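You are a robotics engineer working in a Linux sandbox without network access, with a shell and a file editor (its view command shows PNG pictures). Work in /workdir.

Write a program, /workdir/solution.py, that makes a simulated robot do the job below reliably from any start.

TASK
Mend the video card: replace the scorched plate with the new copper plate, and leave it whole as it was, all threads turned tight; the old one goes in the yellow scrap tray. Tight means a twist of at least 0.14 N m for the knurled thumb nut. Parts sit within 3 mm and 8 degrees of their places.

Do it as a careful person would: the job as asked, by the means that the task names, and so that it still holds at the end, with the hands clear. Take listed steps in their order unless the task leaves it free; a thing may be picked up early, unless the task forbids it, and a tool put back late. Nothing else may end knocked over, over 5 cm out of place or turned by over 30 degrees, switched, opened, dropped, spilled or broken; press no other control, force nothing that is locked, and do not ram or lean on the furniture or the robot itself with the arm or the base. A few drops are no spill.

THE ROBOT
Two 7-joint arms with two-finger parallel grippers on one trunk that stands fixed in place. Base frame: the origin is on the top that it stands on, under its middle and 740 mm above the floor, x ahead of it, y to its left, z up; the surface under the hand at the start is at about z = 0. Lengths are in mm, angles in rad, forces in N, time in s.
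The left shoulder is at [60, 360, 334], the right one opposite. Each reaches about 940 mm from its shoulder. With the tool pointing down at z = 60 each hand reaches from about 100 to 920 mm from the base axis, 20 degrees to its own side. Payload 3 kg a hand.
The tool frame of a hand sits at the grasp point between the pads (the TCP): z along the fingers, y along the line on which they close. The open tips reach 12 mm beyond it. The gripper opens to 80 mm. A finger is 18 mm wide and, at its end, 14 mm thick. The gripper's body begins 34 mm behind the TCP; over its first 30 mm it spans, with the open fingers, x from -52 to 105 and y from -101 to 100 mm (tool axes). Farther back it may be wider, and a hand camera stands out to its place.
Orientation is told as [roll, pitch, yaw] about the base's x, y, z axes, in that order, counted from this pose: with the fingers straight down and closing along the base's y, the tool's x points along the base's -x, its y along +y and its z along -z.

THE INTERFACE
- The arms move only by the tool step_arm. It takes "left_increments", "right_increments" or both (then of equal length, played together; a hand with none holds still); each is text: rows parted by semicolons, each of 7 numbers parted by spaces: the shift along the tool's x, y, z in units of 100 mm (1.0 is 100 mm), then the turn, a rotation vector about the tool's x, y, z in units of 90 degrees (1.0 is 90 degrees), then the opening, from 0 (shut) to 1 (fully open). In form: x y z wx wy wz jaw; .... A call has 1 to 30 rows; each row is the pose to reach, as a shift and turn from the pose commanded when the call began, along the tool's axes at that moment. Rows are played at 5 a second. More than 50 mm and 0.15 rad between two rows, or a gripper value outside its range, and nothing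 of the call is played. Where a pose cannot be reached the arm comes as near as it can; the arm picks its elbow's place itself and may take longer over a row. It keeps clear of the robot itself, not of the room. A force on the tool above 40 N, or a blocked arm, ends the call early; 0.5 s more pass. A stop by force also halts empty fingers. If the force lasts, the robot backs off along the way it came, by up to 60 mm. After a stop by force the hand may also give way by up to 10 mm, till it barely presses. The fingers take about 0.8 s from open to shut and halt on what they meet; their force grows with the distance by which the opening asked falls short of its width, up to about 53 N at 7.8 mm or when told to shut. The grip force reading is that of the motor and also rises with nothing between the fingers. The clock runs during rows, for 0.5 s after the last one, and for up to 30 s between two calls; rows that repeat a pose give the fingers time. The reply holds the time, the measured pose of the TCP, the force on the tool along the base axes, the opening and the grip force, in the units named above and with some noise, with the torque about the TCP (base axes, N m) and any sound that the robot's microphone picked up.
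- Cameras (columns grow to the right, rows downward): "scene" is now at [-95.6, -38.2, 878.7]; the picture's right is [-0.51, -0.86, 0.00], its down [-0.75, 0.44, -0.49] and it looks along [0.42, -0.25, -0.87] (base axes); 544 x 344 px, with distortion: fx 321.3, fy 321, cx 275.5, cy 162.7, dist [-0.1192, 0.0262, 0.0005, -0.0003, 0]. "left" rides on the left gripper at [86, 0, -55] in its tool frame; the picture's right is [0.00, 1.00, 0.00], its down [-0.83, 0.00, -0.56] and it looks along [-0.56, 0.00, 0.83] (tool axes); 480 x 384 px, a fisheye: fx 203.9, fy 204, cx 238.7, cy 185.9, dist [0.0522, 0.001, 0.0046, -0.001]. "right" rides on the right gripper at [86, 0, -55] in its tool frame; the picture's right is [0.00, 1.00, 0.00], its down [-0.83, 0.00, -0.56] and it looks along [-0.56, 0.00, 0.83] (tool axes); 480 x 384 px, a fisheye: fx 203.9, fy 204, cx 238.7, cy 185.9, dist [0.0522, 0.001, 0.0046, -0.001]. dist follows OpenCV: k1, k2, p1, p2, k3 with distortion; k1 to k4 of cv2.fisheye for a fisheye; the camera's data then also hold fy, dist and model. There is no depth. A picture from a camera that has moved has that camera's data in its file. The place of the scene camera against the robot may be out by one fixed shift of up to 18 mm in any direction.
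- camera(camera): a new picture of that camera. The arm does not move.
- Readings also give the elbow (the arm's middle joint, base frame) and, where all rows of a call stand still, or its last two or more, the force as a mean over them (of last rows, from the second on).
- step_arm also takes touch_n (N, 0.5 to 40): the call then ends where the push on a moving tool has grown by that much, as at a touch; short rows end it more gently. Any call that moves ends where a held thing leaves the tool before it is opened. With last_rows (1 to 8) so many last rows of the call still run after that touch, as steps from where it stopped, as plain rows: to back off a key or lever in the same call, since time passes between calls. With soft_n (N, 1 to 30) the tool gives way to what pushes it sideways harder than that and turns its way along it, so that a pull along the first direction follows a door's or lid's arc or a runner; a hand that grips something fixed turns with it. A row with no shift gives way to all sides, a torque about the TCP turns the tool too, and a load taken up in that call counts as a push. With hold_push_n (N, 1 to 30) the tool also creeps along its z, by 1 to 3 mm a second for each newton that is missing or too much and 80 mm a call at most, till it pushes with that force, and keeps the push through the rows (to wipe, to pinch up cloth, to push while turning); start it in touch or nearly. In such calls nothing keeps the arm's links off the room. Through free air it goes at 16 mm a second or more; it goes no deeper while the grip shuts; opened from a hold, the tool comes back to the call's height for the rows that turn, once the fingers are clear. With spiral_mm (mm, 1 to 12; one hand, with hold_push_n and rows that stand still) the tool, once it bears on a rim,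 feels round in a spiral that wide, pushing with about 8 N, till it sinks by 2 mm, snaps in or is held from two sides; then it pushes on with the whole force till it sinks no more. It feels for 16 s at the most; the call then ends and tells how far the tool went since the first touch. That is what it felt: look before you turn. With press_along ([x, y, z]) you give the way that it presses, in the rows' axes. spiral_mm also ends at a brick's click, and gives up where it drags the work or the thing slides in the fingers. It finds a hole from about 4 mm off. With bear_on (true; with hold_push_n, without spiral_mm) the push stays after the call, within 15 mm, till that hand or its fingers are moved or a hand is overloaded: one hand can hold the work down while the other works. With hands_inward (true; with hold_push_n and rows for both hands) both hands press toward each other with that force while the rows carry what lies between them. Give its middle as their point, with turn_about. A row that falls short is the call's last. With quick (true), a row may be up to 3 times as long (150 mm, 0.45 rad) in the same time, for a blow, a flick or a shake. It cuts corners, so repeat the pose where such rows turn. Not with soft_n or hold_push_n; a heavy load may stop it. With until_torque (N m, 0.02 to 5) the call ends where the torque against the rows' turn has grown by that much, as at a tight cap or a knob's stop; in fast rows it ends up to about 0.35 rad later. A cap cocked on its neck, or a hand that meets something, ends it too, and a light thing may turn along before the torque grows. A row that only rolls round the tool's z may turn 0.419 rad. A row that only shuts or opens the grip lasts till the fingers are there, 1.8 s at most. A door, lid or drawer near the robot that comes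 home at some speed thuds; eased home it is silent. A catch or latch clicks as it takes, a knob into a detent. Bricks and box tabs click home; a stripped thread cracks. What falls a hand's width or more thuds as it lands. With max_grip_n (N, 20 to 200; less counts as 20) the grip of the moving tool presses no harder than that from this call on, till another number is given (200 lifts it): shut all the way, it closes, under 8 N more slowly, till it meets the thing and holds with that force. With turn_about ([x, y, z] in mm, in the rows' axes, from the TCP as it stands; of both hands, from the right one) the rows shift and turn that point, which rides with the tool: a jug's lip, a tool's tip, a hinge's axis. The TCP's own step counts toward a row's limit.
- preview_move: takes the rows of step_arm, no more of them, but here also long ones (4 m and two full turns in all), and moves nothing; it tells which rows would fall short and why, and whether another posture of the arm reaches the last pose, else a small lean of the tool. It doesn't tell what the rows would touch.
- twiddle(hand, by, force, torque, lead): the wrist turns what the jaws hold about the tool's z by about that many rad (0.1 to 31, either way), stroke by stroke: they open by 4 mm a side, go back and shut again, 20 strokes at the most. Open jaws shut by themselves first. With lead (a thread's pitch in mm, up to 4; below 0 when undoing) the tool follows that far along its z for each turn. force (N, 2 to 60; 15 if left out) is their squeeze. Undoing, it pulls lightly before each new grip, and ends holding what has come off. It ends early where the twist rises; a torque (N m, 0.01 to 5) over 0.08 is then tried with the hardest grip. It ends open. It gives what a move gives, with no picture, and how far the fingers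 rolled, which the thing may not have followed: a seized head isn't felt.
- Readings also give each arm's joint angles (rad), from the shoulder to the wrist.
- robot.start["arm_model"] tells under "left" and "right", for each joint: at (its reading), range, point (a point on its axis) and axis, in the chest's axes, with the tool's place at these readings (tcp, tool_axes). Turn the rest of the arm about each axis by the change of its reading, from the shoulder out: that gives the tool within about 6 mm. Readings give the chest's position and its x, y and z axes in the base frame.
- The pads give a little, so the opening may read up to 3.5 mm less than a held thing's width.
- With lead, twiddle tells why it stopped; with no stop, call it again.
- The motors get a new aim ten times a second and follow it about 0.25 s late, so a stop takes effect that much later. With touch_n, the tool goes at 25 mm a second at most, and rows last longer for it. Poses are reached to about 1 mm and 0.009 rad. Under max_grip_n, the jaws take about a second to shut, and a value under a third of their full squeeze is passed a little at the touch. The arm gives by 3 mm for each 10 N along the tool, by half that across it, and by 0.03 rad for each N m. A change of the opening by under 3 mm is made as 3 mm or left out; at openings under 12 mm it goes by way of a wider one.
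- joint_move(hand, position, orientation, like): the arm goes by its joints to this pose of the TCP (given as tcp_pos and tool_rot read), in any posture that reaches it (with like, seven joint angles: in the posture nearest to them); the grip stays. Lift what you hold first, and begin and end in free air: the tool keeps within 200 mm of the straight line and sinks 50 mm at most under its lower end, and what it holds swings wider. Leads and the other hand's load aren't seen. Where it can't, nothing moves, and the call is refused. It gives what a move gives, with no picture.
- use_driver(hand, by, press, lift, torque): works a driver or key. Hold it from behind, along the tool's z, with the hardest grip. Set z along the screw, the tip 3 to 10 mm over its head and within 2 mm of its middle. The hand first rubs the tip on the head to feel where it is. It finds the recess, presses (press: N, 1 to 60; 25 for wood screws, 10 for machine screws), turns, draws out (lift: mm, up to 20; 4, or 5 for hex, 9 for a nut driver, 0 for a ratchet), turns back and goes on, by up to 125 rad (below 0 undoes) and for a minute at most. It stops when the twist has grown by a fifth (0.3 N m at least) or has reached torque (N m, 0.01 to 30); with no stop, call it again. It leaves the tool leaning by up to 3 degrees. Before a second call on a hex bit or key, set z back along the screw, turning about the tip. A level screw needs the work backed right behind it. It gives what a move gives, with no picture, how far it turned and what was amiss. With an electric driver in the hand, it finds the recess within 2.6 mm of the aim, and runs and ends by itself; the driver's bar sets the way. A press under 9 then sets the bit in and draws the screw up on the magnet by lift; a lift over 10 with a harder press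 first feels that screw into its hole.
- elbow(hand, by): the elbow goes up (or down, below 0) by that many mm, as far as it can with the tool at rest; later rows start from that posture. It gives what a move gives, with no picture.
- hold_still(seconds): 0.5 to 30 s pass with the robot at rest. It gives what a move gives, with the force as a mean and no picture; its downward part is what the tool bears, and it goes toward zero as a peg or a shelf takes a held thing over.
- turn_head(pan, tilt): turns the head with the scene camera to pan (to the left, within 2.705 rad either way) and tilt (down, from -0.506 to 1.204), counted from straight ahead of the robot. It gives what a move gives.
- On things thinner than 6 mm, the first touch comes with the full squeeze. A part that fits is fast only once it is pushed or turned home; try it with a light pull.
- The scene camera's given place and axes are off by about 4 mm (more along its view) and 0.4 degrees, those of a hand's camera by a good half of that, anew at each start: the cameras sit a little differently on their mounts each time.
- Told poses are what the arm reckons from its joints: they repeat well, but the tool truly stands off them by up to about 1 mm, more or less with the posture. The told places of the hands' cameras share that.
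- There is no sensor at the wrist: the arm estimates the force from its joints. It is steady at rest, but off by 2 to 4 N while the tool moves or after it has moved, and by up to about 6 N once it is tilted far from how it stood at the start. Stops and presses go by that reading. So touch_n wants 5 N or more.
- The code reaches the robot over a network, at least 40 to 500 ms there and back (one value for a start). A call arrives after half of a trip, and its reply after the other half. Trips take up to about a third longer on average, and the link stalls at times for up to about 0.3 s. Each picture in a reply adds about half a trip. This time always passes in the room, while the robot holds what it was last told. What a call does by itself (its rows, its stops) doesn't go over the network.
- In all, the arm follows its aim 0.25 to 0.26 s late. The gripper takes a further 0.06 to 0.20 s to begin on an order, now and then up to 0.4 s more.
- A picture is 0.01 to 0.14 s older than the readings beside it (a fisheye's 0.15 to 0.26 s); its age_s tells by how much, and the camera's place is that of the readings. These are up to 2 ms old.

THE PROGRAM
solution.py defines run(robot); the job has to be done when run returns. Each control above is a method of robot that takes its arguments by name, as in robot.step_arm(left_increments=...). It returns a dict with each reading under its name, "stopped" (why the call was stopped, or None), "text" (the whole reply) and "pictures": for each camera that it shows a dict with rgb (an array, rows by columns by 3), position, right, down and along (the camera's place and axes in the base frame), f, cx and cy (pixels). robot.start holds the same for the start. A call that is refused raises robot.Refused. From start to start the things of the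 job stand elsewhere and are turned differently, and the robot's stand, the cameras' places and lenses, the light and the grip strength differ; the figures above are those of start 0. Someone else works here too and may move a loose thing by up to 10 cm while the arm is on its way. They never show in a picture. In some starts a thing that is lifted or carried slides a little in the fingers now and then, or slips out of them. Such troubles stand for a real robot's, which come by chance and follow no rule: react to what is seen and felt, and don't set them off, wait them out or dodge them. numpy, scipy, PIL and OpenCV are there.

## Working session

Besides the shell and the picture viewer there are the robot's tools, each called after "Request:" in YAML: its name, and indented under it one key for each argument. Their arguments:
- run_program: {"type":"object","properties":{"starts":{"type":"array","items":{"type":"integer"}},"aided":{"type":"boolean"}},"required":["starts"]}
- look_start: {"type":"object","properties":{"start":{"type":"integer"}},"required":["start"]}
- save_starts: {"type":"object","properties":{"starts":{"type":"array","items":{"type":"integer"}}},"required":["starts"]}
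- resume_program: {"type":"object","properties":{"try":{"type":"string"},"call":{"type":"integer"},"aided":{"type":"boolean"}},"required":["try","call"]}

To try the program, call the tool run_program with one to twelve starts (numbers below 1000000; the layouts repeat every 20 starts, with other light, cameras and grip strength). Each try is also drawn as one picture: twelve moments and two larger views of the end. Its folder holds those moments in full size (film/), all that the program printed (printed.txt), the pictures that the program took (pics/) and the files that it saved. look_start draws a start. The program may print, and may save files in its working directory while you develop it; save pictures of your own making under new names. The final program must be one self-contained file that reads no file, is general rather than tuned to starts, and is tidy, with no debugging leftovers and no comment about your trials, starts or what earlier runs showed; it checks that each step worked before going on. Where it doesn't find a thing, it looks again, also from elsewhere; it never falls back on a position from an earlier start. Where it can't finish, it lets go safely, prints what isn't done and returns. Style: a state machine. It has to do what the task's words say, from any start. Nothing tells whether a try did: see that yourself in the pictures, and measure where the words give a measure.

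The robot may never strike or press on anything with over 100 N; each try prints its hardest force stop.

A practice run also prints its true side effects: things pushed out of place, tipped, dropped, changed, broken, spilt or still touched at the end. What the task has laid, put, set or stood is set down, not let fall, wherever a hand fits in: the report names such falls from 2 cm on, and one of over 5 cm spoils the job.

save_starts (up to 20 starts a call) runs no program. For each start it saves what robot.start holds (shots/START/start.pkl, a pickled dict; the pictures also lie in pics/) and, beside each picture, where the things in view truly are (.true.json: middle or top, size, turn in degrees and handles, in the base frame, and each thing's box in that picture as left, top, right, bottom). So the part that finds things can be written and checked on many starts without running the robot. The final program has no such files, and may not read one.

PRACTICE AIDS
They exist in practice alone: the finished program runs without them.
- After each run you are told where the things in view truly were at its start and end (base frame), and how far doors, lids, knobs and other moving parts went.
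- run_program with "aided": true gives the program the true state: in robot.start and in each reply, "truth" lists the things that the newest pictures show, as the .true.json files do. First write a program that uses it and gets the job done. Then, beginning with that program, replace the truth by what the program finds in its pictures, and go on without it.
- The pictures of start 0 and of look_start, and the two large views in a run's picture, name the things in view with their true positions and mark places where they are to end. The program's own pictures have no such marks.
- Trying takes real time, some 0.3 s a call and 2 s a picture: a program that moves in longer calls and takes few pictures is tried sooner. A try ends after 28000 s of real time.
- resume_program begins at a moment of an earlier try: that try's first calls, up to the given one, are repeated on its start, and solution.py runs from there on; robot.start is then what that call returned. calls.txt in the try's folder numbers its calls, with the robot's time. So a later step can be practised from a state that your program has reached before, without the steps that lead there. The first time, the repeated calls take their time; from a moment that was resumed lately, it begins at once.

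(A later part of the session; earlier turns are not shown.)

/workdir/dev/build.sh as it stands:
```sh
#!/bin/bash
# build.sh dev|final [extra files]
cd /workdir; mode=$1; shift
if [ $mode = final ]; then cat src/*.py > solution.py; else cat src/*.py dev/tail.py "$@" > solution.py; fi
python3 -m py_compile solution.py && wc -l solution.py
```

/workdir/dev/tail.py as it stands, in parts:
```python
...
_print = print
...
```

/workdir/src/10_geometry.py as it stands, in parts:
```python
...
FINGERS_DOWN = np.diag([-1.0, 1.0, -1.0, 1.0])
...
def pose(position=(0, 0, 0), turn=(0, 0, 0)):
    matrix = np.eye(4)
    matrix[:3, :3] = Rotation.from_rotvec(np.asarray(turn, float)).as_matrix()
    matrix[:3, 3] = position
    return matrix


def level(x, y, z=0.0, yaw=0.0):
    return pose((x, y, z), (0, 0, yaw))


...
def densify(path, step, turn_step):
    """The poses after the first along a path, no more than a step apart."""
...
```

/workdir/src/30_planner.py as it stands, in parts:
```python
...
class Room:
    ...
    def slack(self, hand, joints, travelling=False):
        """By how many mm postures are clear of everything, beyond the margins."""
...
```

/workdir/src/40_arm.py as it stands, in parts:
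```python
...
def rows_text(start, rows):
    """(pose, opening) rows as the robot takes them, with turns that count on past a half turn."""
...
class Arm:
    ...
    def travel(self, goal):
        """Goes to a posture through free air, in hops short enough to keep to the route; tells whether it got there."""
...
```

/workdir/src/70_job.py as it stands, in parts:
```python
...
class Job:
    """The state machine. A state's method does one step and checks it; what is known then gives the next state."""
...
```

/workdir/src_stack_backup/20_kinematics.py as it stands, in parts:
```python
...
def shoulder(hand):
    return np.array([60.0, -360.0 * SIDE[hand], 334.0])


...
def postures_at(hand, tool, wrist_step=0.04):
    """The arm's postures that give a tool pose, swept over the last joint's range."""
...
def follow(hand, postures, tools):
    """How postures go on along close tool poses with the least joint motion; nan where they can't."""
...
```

```bash
cd /workdir; cat dev/dry.py; cat dev/all.sh; cat dev/why.py; ls dev
```

```text
"""Offline dry run of the planning for a layout."""
exec(open('/workdir/dev/t12.py').read().split("if __name__")[0])
import inspect
class Bot:
    class Refused(Exception): pass
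    def __init__(s,i): s.start=pickle.load(open(f'/workdir/shots/{i}/start.pkl','rb'))
OUT=[]; SWITCH=[True]
def say(*a): OUT.append(' '.join(str(x) for x in a))
def fam(q): return ('F+' if q[4]>1.7 else 'F-' if q[4]<-1.7 else 'n')
def play(self,rows,**o):
    tools=densify([self.tool]+[t for t,_ in rows],30,0.3)
    c=follow(self.hand,[self.joints],tools)[0]
    self.minslack=min(getattr(self,'minslack',99),self.room.slack(self.hand,c).min())
    if np.isnan(c[-1]).any():
        k=np.isnan(c[:,0]).argmax(); say('SHORT',[f.function for f in inspect.stack()[1:5]],'%d/%d'%(k,len(c)),tools[k][:3,3].round(),c[k-1] if k else self.joints)
        if k: self.joints=self.room.joints[self.hand]=c[k-1]; self.tool=tools[k-1]
        self.aim=self.tool.copy(); return False
    self.joints=self.room.joints[self.hand]=c[-1]; self.aim,self.jaw=rows[-1]; self.tool=self.aim.copy(); self.stopped=None
    return True
def hop(self,q):
    self.joints=self.room.joints[self.hand]=q; self.aim=tool_pose(self.hand,q); self.tool=self.aim.copy(); self.hops=getattr(self,'hops',0)+1; return True
Arm.play,Arm.hop,Arm.can_follow,Arm.look=play,hop,(lambda s,p:True),(lambda s:None)
Kind.fit=lambda s,v,p,*a,**k:(p,1.0)
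Handling.holds=lambda s,k:True
Handling.slide=lambda s:0.0
def set_down(s,t): s.arm.move(t@inv(s.held)); s.release()
def insert(s,t,*a): s.arm.move(t@inv(s.held)); return True
Handling.set_down,Handling.insert=set_down,insert
_lifts=Handling.lifts
def lifts(s,*a): say('HIGH'); return _lifts(s,*a)
Handling.lifts=lifts
def make(i,force=None):
    room,card,L=room_for(i); job=Job(Bot(i)); R=job.room
    def colour(views,c,points):
        p=carry(inv(card),points); m=(p[...,0]>-310)|(p[...,1]<-75); m&=(p[...,1]>-340)&(p[...,1]<400)
        for f in [Box(level(10, y, 80), (210, 190, 80)) for y in (-360, 360)]: m&=f.ground_distance(points)>0
        m&=np.min([s.ground_distance(points) for s in room.tall[:1]+[Box(card,(262,86,1)),Box(tray,(104,104,1)),Box(L['copper plate']@level(39,0),(150,70,1))]],0)>0
        m&=norm(points[...,:2],axis=-1)>55
        return m[None]*1.0
    globals()['colour_at']=colour
    tray=card@level(288,121,24)
    def survey():
        for arm in job.arms.values(): arm.rise(345)
        job.use(min(SIDE,key=lambda h:norm(card[:3,3]-shoulder(h))))
        job.hand.look_round(card[:3,3],OVERVIEW_HEIGHT)
        R.tall=room.tall; job.tray.begin_at(tray); job.new_plate.begin_at(at_height(L['copper plate'],19)); job.note_card(card)
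        e={h:round(job.ease(h),1) for h in SIDE}; best=force or max(SIDE,key=e.get); say(e)
        if best!=job.arm.hand: job.use(best); job.hand.look_round(card[:3,3],OVERVIEW_HEIGHT)
        say('low views',len(job.hand.look_round(card[:3,3],TRAVEL_HEIGHT+5)))
        job.surveyed=True
    def undo():
        g,s=job.hand.take_up_turning(job.part,-1); say('stroke %.1f tilt %.2f'%(s,tilt_of(g))); a=job.arm; a.play([(t,0) for t in rolled(a.aim,s,9)])
        job.part.put(a.tool@inv(g)); job.hand.lift(job.part,g)
    def tighten():
        g,s=job.hand.take_up_turning(job.part,1); say('stroke %.1f tilt %.2f'%(s,tilt_of(g))); job.part.put(job.part.home); job.part.tight=True
    job.survey,job.undo_nut,job.tighten_nut=survey,undo,tighten
    return job,card
def dry(i,force=None,until=None,verbose=True):
    job,card=make(i,force); state=State.SURVEY; short=[]; failed=None
    while state is not State.DONE and state is not until:
        t0=time.time(); OUT.clear(); part=job.part; name=state.name+(str(job.nuts.index(part)) if 'NUT' in state.name else '')
        for a in job.arms.values(): a.hops=0; a.minslack=99
        try: getattr(job,state.name.lower())(); state,job.part=job.next_step()
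        except Trouble as e:
            print(i,job.arm.hand,name,'TROUBLE',e,*OUT,'%.0fs'%(time.time()-t0),flush=True)
            if failed==name or job.hand.carried is not None or not SWITCH[0]: break
            failed=name; job.use(other(job.arm.hand)); short.append('<'+job.arm.hand+'>'); continue
        line='%s %s hops %d slack %.0f %.0fs'%(name,fam(job.arm.joints),job.arm.hops,job.arm.minslack,time.time()-t0)
        if verbose: print(i,job.arm.hand,line,*OUT,rep(inv(card)@part.place)[[0,1,5]].round() if 'PARK' in name else '',flush=True)
        short.append('!'*('HIGH' in OUT)+'S'*any('SHORT' in o for o in OUT)+'%s/%d/%.0f/%.0fs'%(fam(job.arm.joints),job.arm.hops,job.arm.minslack,time.time()-t0))
    if not verbose: print(i,job.arm.hand,state.name,*short,flush=True)
    return job,card
if __name__=='__main__' and sys.argv[0].endswith('dry.py'):
    for a in sys.argv[1].split(','):
        dry(int(a.rstrip('lr')),{'l':'left','r':'right'}.get(a[-1]),verbose=len(sys.argv)>2)
#!/bin/bash
export OMP_NUM_THREADS=1; cd /workdir
python3 dev/dry.py ${1:-0,1,2,3,10,11,13,14,17,18} $3 > tmp/d1.txt 2>&1 &
python3 dev/dry.py ${2:-4,6,9,5,7,8,12,19,15,16} $3 > tmp/d2.txt 2>&1; wait; cat tmp/d1.txt tmp/d2.txt
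exec(open("/workdir/dev/top.py").read())
def fixed_terms(R,balls,radius):
    u=balls[...,2]-radius; T={}
    T['unseen']=np.maximum(u-UNSEEN_HEIGHT,WORK_RADIUS-norm(balls[...,:2]-R.work,axis=-1)-radius); T['table']=4*(u-12); T['mast']=mast_distance(balls)-radius-7
    for side in SIDE: T['col'+side[0]]=np.maximum(norm(balls[...,:2]-shoulder(side)[:2],axis=-1)-BASE_KEEP_OUT,balls[...,2]-190)-radius
    for k,f in enumerate(BASE_FEET): T['foot%d'%k]=f.distance(balls)-radius-20
    for k,f in enumerate(R.tall): T['leaf%d'%k]=f.distance(balls)-radius-8
    for k,f in R.low.items(): T[k]=5*(f.distance(balls)-radius)
    return T
def worst(R,hand,q):
    if np.isnan(q).any(): return 'nan'
    balls,tcp,down=arm_shape(hand,q)
    own=distances(balls[NEAR_BALLS],balls[FAR_BALLS])-SELF_GAPS
    T={'q%d'%(k+1):v for k,v in enumerate(200*np.minimum(q-JOINT_LOW,JOINT_HIGH-q)-8)}; k2=sorted(T,key=T.get); T[k2[0]]=max(T[k2[0]],min(T[k2[1]]-10,9)); T['own']=own[SELF_PAIRS].min(); T['straight']=100*(q[3]-.5)
    T['partner']=((distances(balls[MOVING_BALLS],arm_shape(other(hand),R.joints[other(hand)])[0])-BALL_RADIUS).min(-1)-BALL_RADIUS[MOVING_BALLS]-25).min()
    for k,v in fixed_terms(R,balls[MOVING_BALLS],BALL_RADIUS[MOVING_BALLS]).items(): T[k+'/L%d'%BALL_LINK[MOVING_BALLS][v.argmin()]]=v.min()
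    k=min(T,key=T.get); return '%s %.0f'%(k,T[k])
def why(R,hand,path,here=None):
    tools=path[:1]+densify(path,30,0.3); hs=R.hand_slack(tools)
    if hs.min()<=0:
        k=hs.argmin(); T=fixed_terms(R,carry(tools[k],BALL_CENTRE[HAND_BALLS]),BALL_RADIUS[HAND_BALLS]); n=min(T,key=lambda n:T[n].min())
        return 'hand %s %.0f at %d/%d %s'%(n,hs.min(),k,len(tools),tools[k][:3,3].round())
    P=postures_at(hand,tools[0]) if here is None else here[None]
    if here is None:
        P=P[np.abs(P[:,2])<2.3]
        if not len(P): return 'no posture'
        s=R.slack(hand,P,True)
        if s.max()<=0: return 'start '+worst(R,hand,P[s.argmax()])+' (%.0f)'%s.max()
        P=P[s>0]
    C=follow(hand,P,tools); S=R.slack(hand,C); b=S.min(-1).argmax(); k=S[b].argmin()
    if S[b].min()<-900: b=(S>0).cumprod(1).sum(1).argmax(); k=(S[b]>0).argmin()
    return '%s %s at %d/%d %s %s (of %d)'%('OK' if S[b].min()>0 else 'path',worst(R,hand,C[b,k]),k,len(tools),tools[k][:3,3].round(),C[b,k],len(P))
LAST=[]; SWITCH[0]=not sys.argv[0].endswith('why.py')
_plans=Room.plans
def plans(s,hand,options,wanted,from_here=False):
    seen=[]
    def it():
        for o in options: seen.append(o); yield o
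    r=_plans(s,hand,it(),wanted,from_here)
    LAST[:]=[copy.copy(s),dict(s.low),hand,seen,s.joints[hand].copy() if from_here else None,r]; return r
Room.plans=plans
import inspect
_play=Arm.play
def play2(self,rows,**o):
    tools=densify([self.tool]+[t for t,_ in rows],30,0.3); c=follow(self.hand,[self.joints],tools)[0]; s=self.room.slack(self.hand,c)
    if s.min()<LOWEST[0]:
        k=s.argmin(); print('    low',[f.function for f in inspect.stack()[1:5]],worst(self.room,self.hand,c[k]),'%d/%d'%(k,len(c)),tools[k][:3,3].round(),'tilt %.2f'%tilt_of(tools[k]),c[k],'from',self.joints)
    return _play(self,rows,**o)
LOWEST=[-3]; Arm.play=play2
if __name__=='__main__' and sys.argv[0].endswith('why.py'):
    for a in sys.argv[1].split(','):
        job,card=dry(int(a.rstrip('lr')),{'l':'left','r':'right'}.get(a[-1]),verbose=False)
        R,low,hand,seen,here,r=LAST; R.low=low; n=int(sys.argv[2]) if len(sys.argv)>2 else 15
        print('  options',len(seen),'found',len(r),'here',here)
        out=[(c,why(R,hand,p,here)) for c,p,d in seen[:400]]
        import collections; print('  ',collections.Counter(' '.join(w.split()[:2]) for c,w in out).most_common(8))
        out=[o for o in out if not o[1].startswith('hand')] or out
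        for c,w in out[::max(1,len(out)//n)]: print('   %.1f'%c,w)
all.sh
base.py
build.sh
c1.py
dry.py
ed.py
ex1.py
ex2.py
ex3.py
ex4.py
ex5.py
ex6.py
exlib.py
f1.py
kin.py
kin_fit.py
l1.py
l2.py
lib.py
low.py
mont.py
mv.py
only_survey.py
ortho.py
rl.py
t1.py
t10.py
t11.py
t12.py
t13.py
t14.py
t15.py
t16.py
t17.py
t2.py
t20.py
t21.py
t22.py
t23.py
t24.py
t25.py
t26.py
t27.py
t28.py
t2lib.py
t3.py
t30.py
t31.py
t32.py
t4.py
t5.py
t6.py
t7.py
t8.py
t9.py
tail.py
top.py
tr.sh
v1.py
v2.py
v3.py
vlib.py
w2.py
why.py
x7.py
x8.py
x9.py
x_base.py
x_guard.py
x_hops.py
x_sink.py
x_sink2.py
x_sink3.py
xlib.py
```

```bash
cd /workdir; for s in 31 37 38; do echo "######## $s"; grep -n "^==\|slide\|PRINT\|insert\|plans\|preview\|ease\|calibrated" runs/026_start$s/trace.txt | cut -c1-330 | head -70; done
```

```text
######## 31
1:== SURVEY None right t0
9:  plans 12 0.0s [-0.36 -1.15  0.34  2.92  0.31  1.37 -0.29] slack 16.0
25:  calibrated [ 246.15 -379.56   52.     -0.     -0.     90.04] [-0.25  1.15 -3.47 -8.78  3.13  2.33]
31:  ease right -2.5 0.3s
32:  ease left -35.8 0.1s
33:  plans 5 0.0s [-1.79 -0.21  1.53  2.76 -2.63 -0.44 -0.29] slack 19.0
54:  calibrated [ 246.01 -379.42   52.      0.     -0.    -90.11] [ 0.52  3.13 -3.6  -4.05  0.7   2.37]
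55:== UNDO_NUT first nut right t68
56:  plans 6 6.2s [-1.86  0.17  1.49  2.75  2.71 -0.41  1.99] slack 9.0
116:  slide 0.88 [  -0.      0.     -8.   -176.54   35.12   -0.  ]
117:== PARK_NUT first nut right t204
118:  plans 18 3.0s [-1.72  0.5   1.44  2.69  2.61 -0.52 -1.37] slack 3.5
119:  plans 15 4.8s [-1.81  0.44  1.51  2.74  2.6  -0.5  -1.37] slack 7.0
120:  plans 24 0.3s [-1.76  0.32  1.52  2.87  2.24 -0.41  0.23] slack 9.0
128:== UNDO_NUT second nut right t225
129:  plans 12 2.0s [-1.14  0.37  1.45  2.74  2.74 -0.49  1.47] slack 9.0
195:  slide 0.61 [  -1.28    0.     -6.32 -161.56  -66.92   16.21]
196:== PARK_NUT second nut right t444
197:  plans 10 0.4s [-0.59  0.38  1.2   2.77  2.38 -0.57  0.56] slack 9.0
205:== PARK_COOLER shroud right t458
206:  plans 15 5.0s [-1.78  0.38  1.44  2.72  2.73 -0.48 -1.53] slack 7.0
219:  slide 0.57 [ 36.76   0.    10.14   0.   168.48   0.  ]
220:  plans 7 0.8s [-1.89  0.4   1.55  2.81  2.64 -0.44 -1.42] slack 6.9
228:== PARK_COOLER heat sink right t494
229:  plans 13 1.5s [-1.72  0.5   1.44  2.69  2.61 -0.52 -1.37] slack 3.5
234:   #203 preview right hand would fall short: row 3, 4, 5 (row 3: the arm would meet the robot's body; short by 9.0 mm and 0.0 rad; another posture of the arm reaches the last pose)
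236:   #205 preview right hand would fall short: row 3, 4, 5 (row 3: the arm would meet the robot's body; short by 9.0 mm and 0.0 rad; another posture of the arm reaches the last pose)
238:   #207 preview right hand would fall short: row 3, 4, 5, 6 (row 3: the arm would meet the robot's body; short by 9.0 mm and 0.0 rad; another posture of the arm reaches the last pose)
240:   #209 preview right hand would fall short: row 3, 4, 5 (row 3: the arm would meet the robot's body; short by 9.0 mm and 0.0 rad; another posture of the arm reaches the last pose)
242:   #211 preview right hand would fall short: row 3, 4, 5 (row 3: the arm would meet the robot's body; short by 9.0 mm and 0.0 rad; another posture of the arm reaches the last pose)
254:  slide 0.53 [ 37.06   0.     1.1    0.   162.81   0.  ]
255:  plans 6 0.2s [-1.81  0.5   1.38  2.78  2.62 -0.44 -1.49] slack 9.0
263:== SCRAP_OLD_PLATE scorched plate right t534
264:  plans 23 2.6s [-1.52 -0.55  1.22  2.98  1.2   1.25  0.19] slack 3.1
271:   #235 preview right hand would fall short: row 3, 4, 5 (row 3: the arm would meet the robot's body; short by 12.0 mm and 0.0 rad; another posture of the arm reaches the last pose)
283:   #247 preview right hand would fall short: row 3, 4, 5 (row 3: the arm would meet the robot's body; short by 9.0 mm and 0.0 rad; another posture of the arm reaches the last pose)
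295:   #259 preview right hand would fall short: row 3, 4, 5 (row 3: the arm would meet the robot's body; short by 9.0 mm and 0.0 rad; another posture of the arm reaches the last pose)
299:   #263 preview right hand would fall short: row 3, 4, 5 (row 3: the arm would meet the robot's body; short by 9.0 mm and 0.0 rad; another posture of the arm reaches the last pose)
303:   #267 preview right hand would fall short: row 3, 4, 5 (row 3: the arm would meet the robot's body; short by 9.0 mm and 0.0 rad; another posture of the arm reaches the last pose)
305:   #269 preview right hand would fall short: row 3, 4, 5 (row 3: the arm would meet the robot's body; short by 9.0 mm and 0.0 rad; another posture of the arm reaches the last pose)
306:  plans 1 0.1s [-1.76 -1.16  1.5   2.98  1.43  1.9  -0.01] slack 4.8
310:   #273 preview right hand would fall short: row 2, 3, 4, 5 (row 2: the arm would meet the robot's body; short by 4.0 mm and 0.0 rad; no clear posture reaches the last pose from here; it does with the tool turned by [0.0, 0.192, 0.175] rad about 
311:PRINT Trouble at "put the scorched plate in the tray": the arm found no way.
312:== RECOVER scorched plate right t595
314:  plans 3 0.0s [-2.29 -0.88  1.54  2.51  1.1   1.05  0.03] slack 91.3
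333:== SCRAP_OLD_PLATE scorched plate right t618
334:  plans 27 2.5s [-1.6  -0.69  1.32  2.97  1.27  1.38  0.15] slack 3.1
337:   #292 preview right hand would fall short: row 3, 4, 5 (row 3: the arm would meet the robot's body; short by 13.0 mm and 0.0 rad; another posture of the arm reaches the last pose)
350:   #305 preview right hand would fall short: row 3, 4, 5 (row 3: the arm would meet the robot's body; short by 9.0 mm and 0.0 rad; another posture of the arm reaches the last pose)
363:   #318 preview right hand would fall short: row 3, 4, 5 (row 3: the arm would meet the robot's body; short by 9.0 mm and 0.0 rad; another posture of the arm reaches the last pose)
376:   #331 preview right hand would fall short: row 3, 4, 5 (row 3: the arm would meet the robot's body; short by 9.0 mm and 0.0 rad; another posture of the arm reaches the last pose)
389:   #344 preview right hand would fall short: row 3, 4, 5 (row 3: the arm would meet the robot's body; short by 13.0 mm and 0.0 rad; another posture of the arm reaches the last pose)
391:   #346 preview right hand would fall short: row 3, 4, 5 (row 3: the arm would meet the robot's body; short by 9.0 mm and 0.0 rad; another posture of the arm reaches the last pose)
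392:  plans 1 0.1s [-1.76 -1.16  1.5   2.98  1.43  1.9  -0.01] slack 4.8
394:   #348 preview right hand would fall short: row 2, 3, 4, 5 (row 2: the arm would meet the robot's body; short by 4.0 mm and 0.0 rad; no clear posture reaches the last pose from here; it does with the tool turned by [0.0, 0.192, 0.175] rad about 
395:PRINT Trouble at "put the scorched plate in the tray": the arm found no way.
396:== RECOVER scorched plate right t706
398:  plans 3 0.0s [-2.32 -1.33  1.49  2.49  1.36  1.42 -1.09] slack 72.3
417:== SCRAP_OLD_PLATE scorched plate right t729
418:  plans 20 2.2s [-1.7  -1.16  1.49  2.95  1.46  1.83  0.07] slack 3.1
421:   #367 preview right hand would fall short: row 3, 4, 5 (row 3: the arm would meet the robot's body; short by 12.0 mm and 0.0 rad; another posture of the arm reaches the last pose)
425:   #371 preview right hand would fall short: row 3, 4, 5 (row 3: the arm would meet the robot's body; short by 12.0 mm and 0.0 rad; another posture of the arm reaches the last pose)
438:   #384 preview right hand would fall short: row 3, 4, 5 (row 3: the arm would meet the robot's body; short by 9.0 mm and 0.0 rad; another posture of the arm reaches the last pose)
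451:   #397 preview right hand would fall short: row 3, 4, 5 (row 3: the arm would meet the robot's body; short by 9.0 mm and 0.0 rad; another posture of the arm reaches the last pose)
454:   #400 preview right hand would fall short: row 3, 4, 5 (row 3: the arm would meet the robot's body; short by 12.0 mm and 0.0 rad; another posture of the arm reaches the last pose)
457:   #403 preview right hand would fall short: row 3, 4, 5 (row 3: the arm would meet the robot's body; short by 9.0 mm and 0.0 rad; another posture of the arm reaches the last pose)
458:  plans 1 0.1s [-1.76 -1.16  1.5   2.98  1.43  1.9  -0.01] slack 4.8
460:   #405 preview right hand would fall short: row 2, 3, 4, 5 (row 2: the arm would meet the robot's body; short by 4.0 mm and 0.0 rad; no clear posture reaches the last pose from here; it does with the tool turned by [0.0, 0.192, 0.175] rad about 
461:PRINT Trouble at "put the scorched plate in the tray": the arm found no way.
462:== RECOVER scorched plate right t786
######## 37
1:== SURVEY None right t0
9:  plans 12 0.0s [-0.52 -1.29  0.52  2.91  0.5   1.49 -0.41] slack 17.4
24:  calibrated [ 244.71 -380.09   52.      0.     -0.     89.77] [ 0.56 -0.77 -1.27 -3.85  3.45  2.42]
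31:  ease right -3.0 0.3s
32:  ease left -35.8 0.1s
33:  plans 9 0.1s [-1.54  0.18  1.6   2.76  2.69 -0.43  0.91] slack 21.4
52:  calibrated [ 245.13 -380.46   52.      0.      0.    -89.75] [-0.47  0.81 -1.04  0.41  8.88 -4.51]
53:== UNDO_NUT first nut right t70
54:  plans 6 5.8s [-1.87  0.17  1.49  2.75  2.7  -0.41  1.99] slack 9.0
104:  slide 2.26 [  0.     0.    -8.   176.54 -35.12  -0.  ]
105:== PARK_NUT first nut right t194
106:  plans 12 3.7s [-1.72  0.5   1.44  2.69  2.6  -0.52 -1.37] slack 2.1
107:  plans 4 2.0s [-1.8   0.41  1.48  2.73  2.65 -0.49 -1.45] slack 9.0
108:  plans 14 0.2s [-1.77  0.32  1.52  2.88  2.22 -0.41  0.24] slack 9.0
116:== UNDO_NUT second nut right t214
117:  plans 12 1.1s [-1.15  0.37  1.46  2.74  2.73 -0.49  1.47] slack 9.0
183:  slide 2.79 [   0.1     0.     -8.78 -161.78  -67.01   15.57]
184:== PARK_NUT second nut right t438
185:  plans 3 0.6s [-0.59  0.38  1.2   2.77  2.38 -0.57  0.55] slack 7.9
193:== PARK_COOLER shroud right t455
194:  plans 5 2.4s [-1.78  0.37  1.42  2.71  2.75 -0.47 -1.57] slack 9.0
207:  slide 0.54 [ 36.92   0.     9.85   0.   168.37   0.  ]
208:  plans 2 0.4s [-1.88  0.38  1.52  2.8   2.68 -0.44 -1.49] slack 9.0
216:== PARK_COOLER heat sink right t490
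217:  plans 11 3.1s [-1.66  0.4   1.33  2.66  2.81 -0.49 -1.61] slack 0.3
223:   #191 preview right hand would fall short: row 3, 4, 5, 6, 7, 8, 9, 10, 11, 12, 13, 14, 15, 16, 17, 18, 19, 20, 21, 22, 23, 24, 25 (row 3: the arm would meet the robot's body; short by 9.0 mm and 0.0 rad; another posture of the arm reaches the 
240:   #208 preview right hand would fall short: row 3, 4, 5, 6, 7 (row 3: the arm would meet the robot's body; short by 9.0 mm and 0.0 rad; another posture of the arm reaches the last pose)
256:  slide 0.81 [ 37.08   0.     1.41   0.   162.98   0.  ]
257:  plans 4 0.8s [-0.83  0.18  0.1   2.77 -2.66 -0.44 -2.78] slack 7.2
258:   #223 preview right hand would fall short: row 4, 5, 6, 7, 8, 9, 10, 11, 12, 13, 14, 15, 16, 17, 18, 19, 20, 21, 22 (row 4: the arm would meet the robot's body; short by 17.0 mm and 0.052 rad; another posture of the arm reaches the last pose)
266:== SCRAP_OLD_PLATE scorched plate right t572
267:  plans 11 1.3s [-1.41 -0.32  1.01  2.97  1.05  1.12  0.23] slack 4.8
275:   #238 preview right hand would fall short: row 3, 4, 5 (row 3: the arm would meet the robot's body; short by 9.0 mm and 0.0 rad; another posture of the arm reaches the last pose)
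277:   #240 preview right hand would fall short: row 3, 4, 5 (row 3: the arm would meet the robot's body; short by 9.0 mm and 0.0 rad; another posture of the arm reaches the last pose)
280:   #243 preview right hand would fall short: row 3, 4, 5 (row 3: the arm would meet the robot's body; short by 13.0 mm and 0.0 rad; another posture of the arm reaches the last pose)
282:   #245 preview right hand would fall short: row 3, 4, 5 (row 3: the arm would meet the robot's body; short by 12.0 mm and 0.0 rad; another posture of the arm reaches the last pose)
284:   #247 preview right hand would fall short: row 3, 4, 5 (row 3: the arm would meet the robot's body; short by 9.0 mm and 0.0 rad; another posture of the arm reaches the last pose)
287:   #250 preview right hand would fall short: row 3, 4, 5 (row 3: the arm would meet the robot's body; short by 13.0 mm and 0.0 rad; another posture of the arm reaches the last pose)
288:  plans 1 0.1s [-1.76 -1.09  1.48  2.98  1.4   1.83 -0.01] slack 5.0
292:   #254 preview right hand would fall short: row 2, 3, 4, 5 (row 2: the arm would meet the robot's body; short by 4.0 mm and 0.0 rad; no clear posture reaches the last pose from here; it does with the tool turned by [0.0, 0.192, 0.175] rad about 
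293:PRINT Trouble at "put the scorched plate in the tray": the arm found no way.
294:== RECOVER scorched plate right t604
296:  plans 3 0.0s [-2.29 -0.94  1.53  2.52  1.14  1.09 -0.01] slack 53.5
318:== SCRAP_OLD_PLATE scorched plate right t631
319:  plans 11 1.3s [-1.75 -0.79  1.43  2.93  1.3   1.56  0.07] slack 5.0
323:   #275 preview right hand would fall short: row 3, 4, 5 (row 3: the arm would meet the robot's body; short by 9.0 mm and 0.0 rad; another posture of the arm reaches the last pose)
325:   #277 preview right hand would fall short: row 3, 4, 5 (row 3: the arm would meet the robot's body; short by 14.0 mm and 0.0 rad; another posture of the arm reaches the last pose)
327:   #279 preview right hand would fall short: row 3, 4, 5 (row 3: the arm would meet the robot's body; short by 9.0 mm and 0.0 rad; another posture of the arm reaches the last pose)
329:   #281 preview right hand would fall short: row 3, 4, 5 (row 3: the arm would meet the robot's body; short by 14.0 mm and 0.0 rad; another posture of the arm reaches the last pose)
331:   #283 preview right hand would fall short: row 3, 4, 5 (row 3: the arm would meet the robot's body; short by 14.0 mm and 0.0 rad; another posture of the arm reaches the last pose)
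333:   #285 preview right hand would fall short: row 3, 4, 5, 6 (row 3: the arm would meet the robot's body; short by 14.0 mm and 0.0 rad; another posture of the arm reaches the last pose)
334:  plans 1 0.1s [-1.76 -1.09  1.48  2.98  1.4   1.83 -0.01] slack 5.0
337:   #288 preview right hand would fall short: row 2, 3, 4, 5 (row 2: the arm would meet the robot's body; short by 4.0 mm and 0.0 rad; no clear posture reaches the last pose from here; it does with the tool turned by [0.0, 0.192, 0.175] rad about 
338:PRINT Trouble at "put the scorched plate in the tray": the arm found no way.
339:== RECOVER scorched plate right t652
341:  plans 3 0.0s [-2.32 -1.28  1.5   2.49  1.34  1.39 -1.09] slack 17.2
363:== SCRAP_OLD_PLATE scorched plate right t680
364:  plans 11 1.2s [-1.7  -1.08  1.47  2.95  1.42  1.75  0.07] slack 3.3
368:   #309 preview right hand would fall short: row 3, 4, 5 (row 3: the arm would meet the robot's body; short by 13.0 mm and 0.0 rad; another posture of the arm reaches the last pose)
370:   #311 preview right hand would fall short: row 3, 4, 5 (row 3: the arm would meet the robot's body; short by 13.0 mm and 0.0 rad; another posture of the arm reaches the last pose)
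372:   #313 preview right hand would fall short: row 3, 4, 5 (row 3: the arm would meet the robot's body; short by 9.0 mm and 0.0 rad; another posture of the arm reaches the last pose)
374:   #315 preview right hand would fall short: row 3, 4, 5 (row 3: the arm would meet the robot's body; short by 9.0 mm and 0.0 rad; another posture of the arm reaches the last pose)
376:   #317 preview right hand would fall short: row 3, 4, 5 (row 3: the arm would meet the robot's body; short by 13.0 mm and 0.0 rad; another posture of the arm reaches the last pose)
378:   #319 preview right hand would fall short: row 3, 4, 5, 6 (row 3: the arm would meet the robot's body; short by 9.0 mm and 0.0 rad; another posture of the arm reaches the last pose)
379:  plans 1 0.1s [-1.76 -1.09  1.48  2.98  1.4   1.83 -0.01] slack 5.0
381:   #321 preview right hand would fall short: row 2, 3, 4, 5 (row 2: the arm would meet the robot's body; short by 4.0 mm and 0.0 rad; no clear posture reaches the last pose from here; it does with the tool turned by [0.0, 0.192, 0.175] rad about 
382:PRINT Trouble at "put the scorched plate in the tray": the arm found no way.
383:== RECOVER scorched plate right t697
385:  plans 4 0.0s [-2.29 -0.96  1.53  2.51  1.15  1.11 -0.01] slack 51.2
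407:== SCRAP_OLD_PLATE scorched plate right t724
######## 38
1:== SURVEY None right t0
10:  plans 11 0.0s [ 0.87 -1.37 -0.56  2.92 -0.55  1.56  0.75] slack 16.2
27:  calibrated [ 244.22 -330.12   52.     -0.     -0.     90.02] [-0.34 -2.7  -2.04 -6.05  1.49  1.24]
35:  ease right -2.6 0.3s
36:  ease left -23.4 0.2s
37:  plans 5 0.0s [ 1.58  0.21 -1.62  2.76 -2.63 -0.44 -1.41] slack 19.4
58:  calibrated [ 243.94 -329.67   52.      0.     -0.    -90.36] [ 0.65 -2.02 -1.38 -3.95 -3.44  6.82]
59:== UNDO_NUT first nut right t88
60:  plans 20 1.2s [ 1.37 -0.37 -1.69  2.75  2.72 -0.5   1.39] slack 9.0
136:  slide 2.13 [  -1.28   -0.     -6.32 -176.11  -23.19   17.67]
137:== PARK_NUT first nut right t337
138:  plans 7 2.5s [ 1.7   0.43 -1.34  2.66 -2.75 -0.51  1.59] slack 4.6
139:  plans 3 1.6s [-1.35 -0.37  1.6   2.75 -2.62 -0.47  1.35] slack 3.0
140:  plans 6 0.4s [ 1.92 -0.38 -1.91  2.8   2.34 -0.57  0.53] slack 9.0
148:== UNDO_NUT second nut right t355
149:  plans 1 8.5s [-0.71  0.16  1.41  2.73  2.74 -0.41  1.99] slack 5.8
193:  slide 0.66 [  -0.      0.     -8.   -170.45  -57.86    0.  ]
194:== PARK_NUT second nut right t472
195:  plans 5 0.1s [-0.7   0.34  1.52  2.87  2.2  -0.42 -0.5 ] slack 15.6
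203:== PARK_COOLER shroud right t487
204:  plans 3 1.7s [-1.35 -0.37  1.6   2.75 -2.62 -0.47  1.35] slack 3.0
217:   #189 preview right hand would fall short: row 2, 3, 4, 5, 6, 7, 8, 9, 10, 11, 12, 13, 14, 15, 16, 17, 18, 19, 20, 21, 22, 23 (row 2: the arm would meet the robot's body; short by 8.0 mm and 0.0 rad; another posture of the arm reaches the last 
228:  slide 0.50 [  36.54    0.     10.1  -179.09    0.    -18.06]
229:  plans 1 0.3s [-1.21 -0.46  1.57  2.82 -2.51 -0.48  1.33] slack 6.6
237:== PARK_COOLER heat sink right t539
238:  plans 2 1.5s [-1.45 -0.41  1.83  2.65 -2.79 -0.5   1.63] slack 6.4
243:   #210 preview right hand would fall short: row 3, 4, 5, 6, 7, 8, 9, 10, 11, 12, 13, 14, 15, 16, 17, 18, 19, 20, 21, 22, 23 (row 3: the arm would meet the robot's body; short by 13.0 mm and 0.0 rad; another posture of the arm reaches the last po
245:   #212 preview right hand would fall short: row 3, 4, 5, 6, 7, 8, 9, 10, 11, 12, 13, 14, 15, 16, 17, 18, 19, 20, 21 (row 3: the arm would meet the robot's body; short by 13.0 mm and 0.0 rad; another posture of the arm reaches the last pose)
246:  plans 2 0.1s [-1.1  -0.4   1.49  2.79 -2.79 -0.51  1.63] slack 4.9
249:   #215 preview right hand would fall short: row 3, 4, 5 (row 3: the arm would meet the robot's body; short by 7.0 mm and 0.0 rad; no clear posture reaches the last pose from here; it does with the tool turned by [-0.262, 0.0, 0.0] rad about the 
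251:   #217 preview right hand would fall short: row 3, 4, 5 (row 3: the arm would meet the robot's body; short by 11.0 mm and 0.0 rad; no clear posture reaches the last pose from here; it does with the tool turned by [-0.192, 0.175, -0.035] rad abou
252:PRINT Trouble at "take the shroud and the heat sink off": the arm found no way.
253:== RECOVER heat sink right t554
255:  plans 1 0.4s [ 1.2  -0.4   0.11  2.51  0.05  1.04  1.63] slack 34.2
274:  plans 5 0.0s [ 1.17  0.27  0.28  2.36 -0.14  0.53 -2.13] slack 17.9
292:  calibrated [  75.31 -188.9    29.      0.     -0.    -30.05] [-0.76  0.82 -0.65 -5.95  4.44  2.25]
293:== PARK_COOLER heat sink left t631
294:  plans 0 0.0s
295:  plans 0 0.0s
296:PRINT Trouble at "take the shroud and the heat sink off": the arm found no way.
297:== RECOVER heat sink left t631
308:== PARK_COOLER heat sink right t650
309:  plans 2 1.5s [-1.44 -0.43  1.81  2.66 -2.75 -0.51  1.59] slack 4.6
312:   #268 preview right hand would fall short: row 3, 4, 5, 6, 7, 8, 9, 10, 11, 12, 13, 14, 15, 16, 17, 18, 19, 20, 21 (row 3: the arm would meet the robot's body; short by 13.0 mm and 0.0 rad; another posture of the arm reaches the last pose)
314:   #270 preview right hand would fall short: row 3, 4, 5, 6, 7, 8, 9, 10, 11, 12, 13, 14, 15, 16, 17, 18, 19, 20, 21, 22, 23 (row 3: the arm would meet the robot's body; short by 13.0 mm and 0.0 rad; another posture of the arm reaches the last po
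315:  plans 2 0.1s [-1.1  -0.4   1.49  2.79 -2.79 -0.51  1.63] slack 4.9
318:   #273 preview right hand would fall short: row 3, 4, 5 (row 3: the arm would meet the robot's body; short by 7.0 mm and 0.0 rad; no clear posture reaches the last pose from here; it does with the tool turned by [-0.262, 0.0, 0.0] rad about the 
320:   #275 preview right hand would fall short: row 3, 4, 5 (row 3: the arm would meet the robot's body; short by 11.0 mm and 0.0 rad; no clear posture reaches the last pose from here; it does with the tool turned by [-0.192, 0.175, -0.035] rad abou
321:PRINT Trouble at "take the shroud and the heat sink off": the arm found no way.
322:== RECOVER heat sink right t662
324:== PARK_COOLER heat sink left t664
325:  plans 0 0.0s
326:  plans 0 0.0s
327:PRINT Trouble at "take the shroud and the heat sink off": the arm found no way.
328:== RECOVER heat sink left t664
331:== PARK_COOLER heat sink right t683
332:  plans 2 1.4s [-1.44 -0.43  1.81  2.66 -2.75 -0.51  1.59] slack 4.6
335:   #281 preview right hand would fall short: row 3, 4, 5, 6, 7, 8, 9, 10, 11, 12, 13, 14, 15, 16, 17, 18, 19, 20, 21 (row 3: the arm would meet the robot's body; short by 13.0 mm and 0.0 rad; another posture of the arm reaches the last pose)
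337:   #283 preview right hand would fall short: row 3, 4, 5, 6, 7, 8, 9, 10, 11, 12, 13, 14, 15, 16, 17, 18, 19, 20, 21, 22, 23 (row 3: the arm would meet the robot's body; short by 13.0 mm and 0.0 rad; another posture of the arm reaches the last po
338:  plans 2 0.1s [-1.1  -0.4   1.49  2.79 -2.79 -0.51  1.63] slack 4.9
341:   #286 preview right hand would fall short: row 3, 4, 5 (row 3: the arm would meet the robot's body; short by 7.0 mm and 0.0 rad; no clear posture reaches the last pose from here; it does with the tool turned by [-0.262, 0.0, 0.0] rad about the 
343:   #288 preview right hand would fall short: row 3, 4, 5 (row 3: the arm would meet the robot's body; short by 11.0 mm and 0.0 rad; no clear posture reaches the last pose from here; it does with the tool turned by [-0.192, 0.175, -0.035] rad abou
344:PRINT Trouble at "take the shroud and the heat sink off": the arm found no way.
356:PRINT Not done: take the shroud and the heat sink off; put the scorched plate in the tray; fit the copper plate; put the heat sink and the shroud back; put the thumb nuts back; turn the thumb nuts tight; check the card.
```

```bash
cd /workdir; cat dev/t12.py | head -40; cat dev/lib.py; ls runs/026_start31 shots | head -60
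```

```text
exec(open('/workdir/dev/vlib.py').read())
def room_for(i):
    L=layout(i); card=at_height(L['fan shroud'],0); room=Room()
    room.joints={'left':REST.copy(),'right':REST.copy()}; room.work=card[:2,3]; room.low.update(card_solids(card))
    tr=L.get('video card leaflet')
    edge=at_height(tr@level(0,-96.5),0) if tr is not None else card@{15:level(-5,180),16:level(-115,235,0,-0.04)}[i]
    room.tall=leaflet_solids(edge)
    return room,card,L
if __name__=='__main__':
  for i in (13,17,18,11,0,15,16,19):
    room,card,L=room_for(i); rng=np.random.default_rng(1)
    P=[]
    for z,us in ((375,(0,)),(117,(-86,0,86,288))):
        for u in us:
            q=np.concatenate([postures_at('right',card@level(u,121 if u>200 else 20*(z>300),z,yaw)@FINGERS_DOWN) for yaw in np.arange(0,6.28,0.5)])
            q=q[room.slack('right',q,True)>5]
            if len(q): P+=list(q[rng.integers(len(q),size=2)])
    out=[]
    for k in range(14):
        a,b=rng.choice(len(P),2,replace=False); t0=time.time()
        for seed in range(3):
            r=room.route('right',P[a],P[b],seed)
            if r is not None: break
        out.append('%s(%d,%.1fs)'%('X' if r is None else len(r),seed,time.time()-t0))
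        if r is None: print('   ',P[a],P[b])
    print(i,len(P),*out)
import glob,sys,json,pickle,time
for _f in sorted(glob.glob('/workdir/src/*.py')):
    exec(compile(open(_f).read(),_f,'exec'))
np.set_printoptions(linewidth=200,suppress=True,precision=2)
def trace(*a): pass
LEAF={15:None,16:None}
def layout(i):
    T=[]
    for f in glob.glob(f'/workdir/shots/{i}/pics/*.true.json'): T+=json.load(open(f))['things']
    out={}
    for t in T:
        if 'centre' in t: out.setdefault(t['name'],level(*t['centre'],math.radians(t['yaw'])))
    return out
runs/026_start31:
calls.txt
film
film.png
fits.pkl
log.pkl
pics
printed.txt
solution.py
trace.txt

shots:
0
1
10
11
12
13
14
15
16
17
18
19
2
3
4
5
6
7
8
9
```

View /workdir/runs/026_start31/film.png

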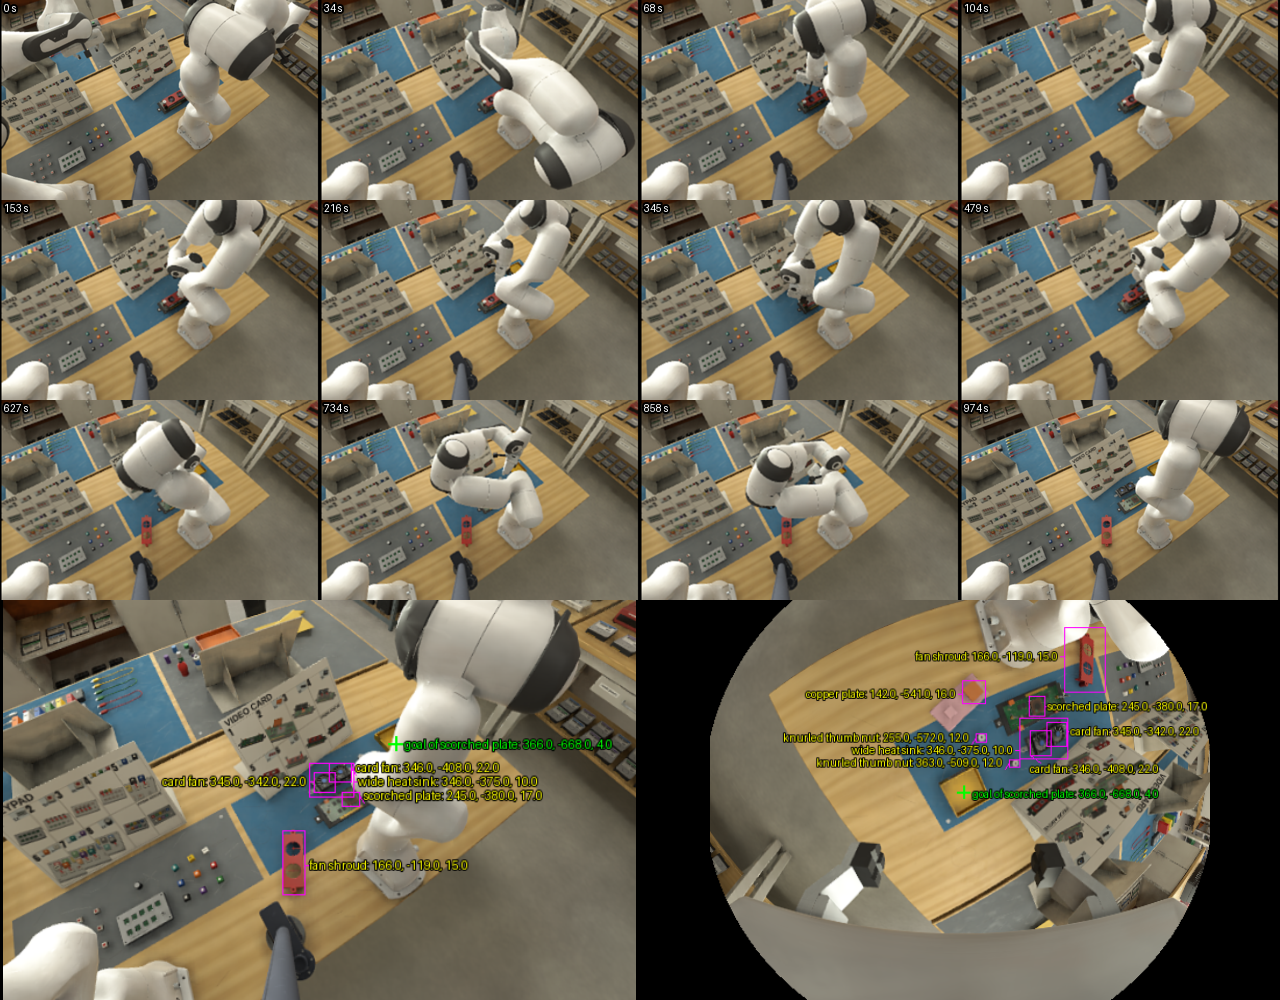

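```bash
cd /workdir; cat > dev/x_own.py <<'EOF'
import re
def _undo(self):
    arm=self.arm; hand=arm.hand; room=self.room
    seed=int(abs(self.robot.start['pictures']['scene']['position'][0])*1000)%100000
    rng=np.random.default_rng(seed); DATA=[]; S=shoulder(hand); t0=time.time()
    def at(r,th,z,turn,pitch,roll=0):
        base=level(S[0]+r*math.cos(th),S[1]+r*math.sin(th),z,th)@pose(turn=(0,roll,0))@level(0,0,0,turn)
        return base@FINGERS_DOWN@pose(turn=(0,pitch,0))
    low=room.low; n=0
    while time.time()-t0<900:
        th=rng.choice([rng.uniform(-0.5,0.5),rng.uniform(-1.3,0.8)])
        turn=rng.choice([math.pi/2,-math.pi/2,math.pi,0.0,rng.uniform(-math.pi,math.pi),rng.uniform(-math.pi,math.pi)])+rng.normal(0,0.15)
        pitch=rng.choice([0,0.2,rng.uniform(-0.3,0.75)])
        top=at(238,th,122,turn,pitch); room.low=low
        P=postures_at(hand,top); P=P[np.abs(P[:,2])<2.3]; P=P[room.slack(hand,P,True)>0]
        if not len(P): continue
        P=P[rng.permutation(len(P))[:40]]
        tools=densify([top,at(235,th,45,turn,pitch),at(175,th,45,turn,pitch)],8,0.3)
        room.low={}
        sl=room.slack(hand,follow(hand,P,tools)); far=(sl>-12).cumprod(1).sum(1)
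        room.low=low
        if far.max()<13: continue
        good=np.flatnonzero(far>=max(13,far.max()-2)); q=P[rng.choice(good)]
        try:
            if not arm.travel(q): continue
        except Trouble: continue
        n+=1
        for k in range(14):
            a=th+rng.normal(0,0.15); tu=turn+rng.normal(0,0.25); z=rng.choice([25,30,40,68,rng.uniform(22,110)])
            p=pitch+rng.normal(0,0.12)*(rng.random()<0.6); ro=rng.uniform(0,0.2)*(rng.random()<0.2)
            lead=[at(240,a,122,tu,p,ro),at(238,a,z,tu,p,ro)]
            tools=lead+[at(234-3*i,a,z,tu,p,ro) for i in range(28)]
            t=self.robot.r.preview_move(**{hand+'_increments':rows_text(arm.aim,[(x,0.64) for x in tools])})['text']
            DATA.append(dict(hand=hand,q=arm.joints.copy(),aim=arm.aim.copy(),tools=np.array(tools),text=t,par=(a,tu,z,p,ro)))
        pickle.dump(DATA,open('own.pkl','wb'))
    _print('postures',n,'previews',len(DATA))
    raise SystemError
Job.undo_nut=_undo
Job.calibrate_closely=lambda s,v: s.shroud.place
TIME_CAP=1e9
EOF
dev/build.sh dev dev/x_own.py
```

```text
1926 solution.py
```

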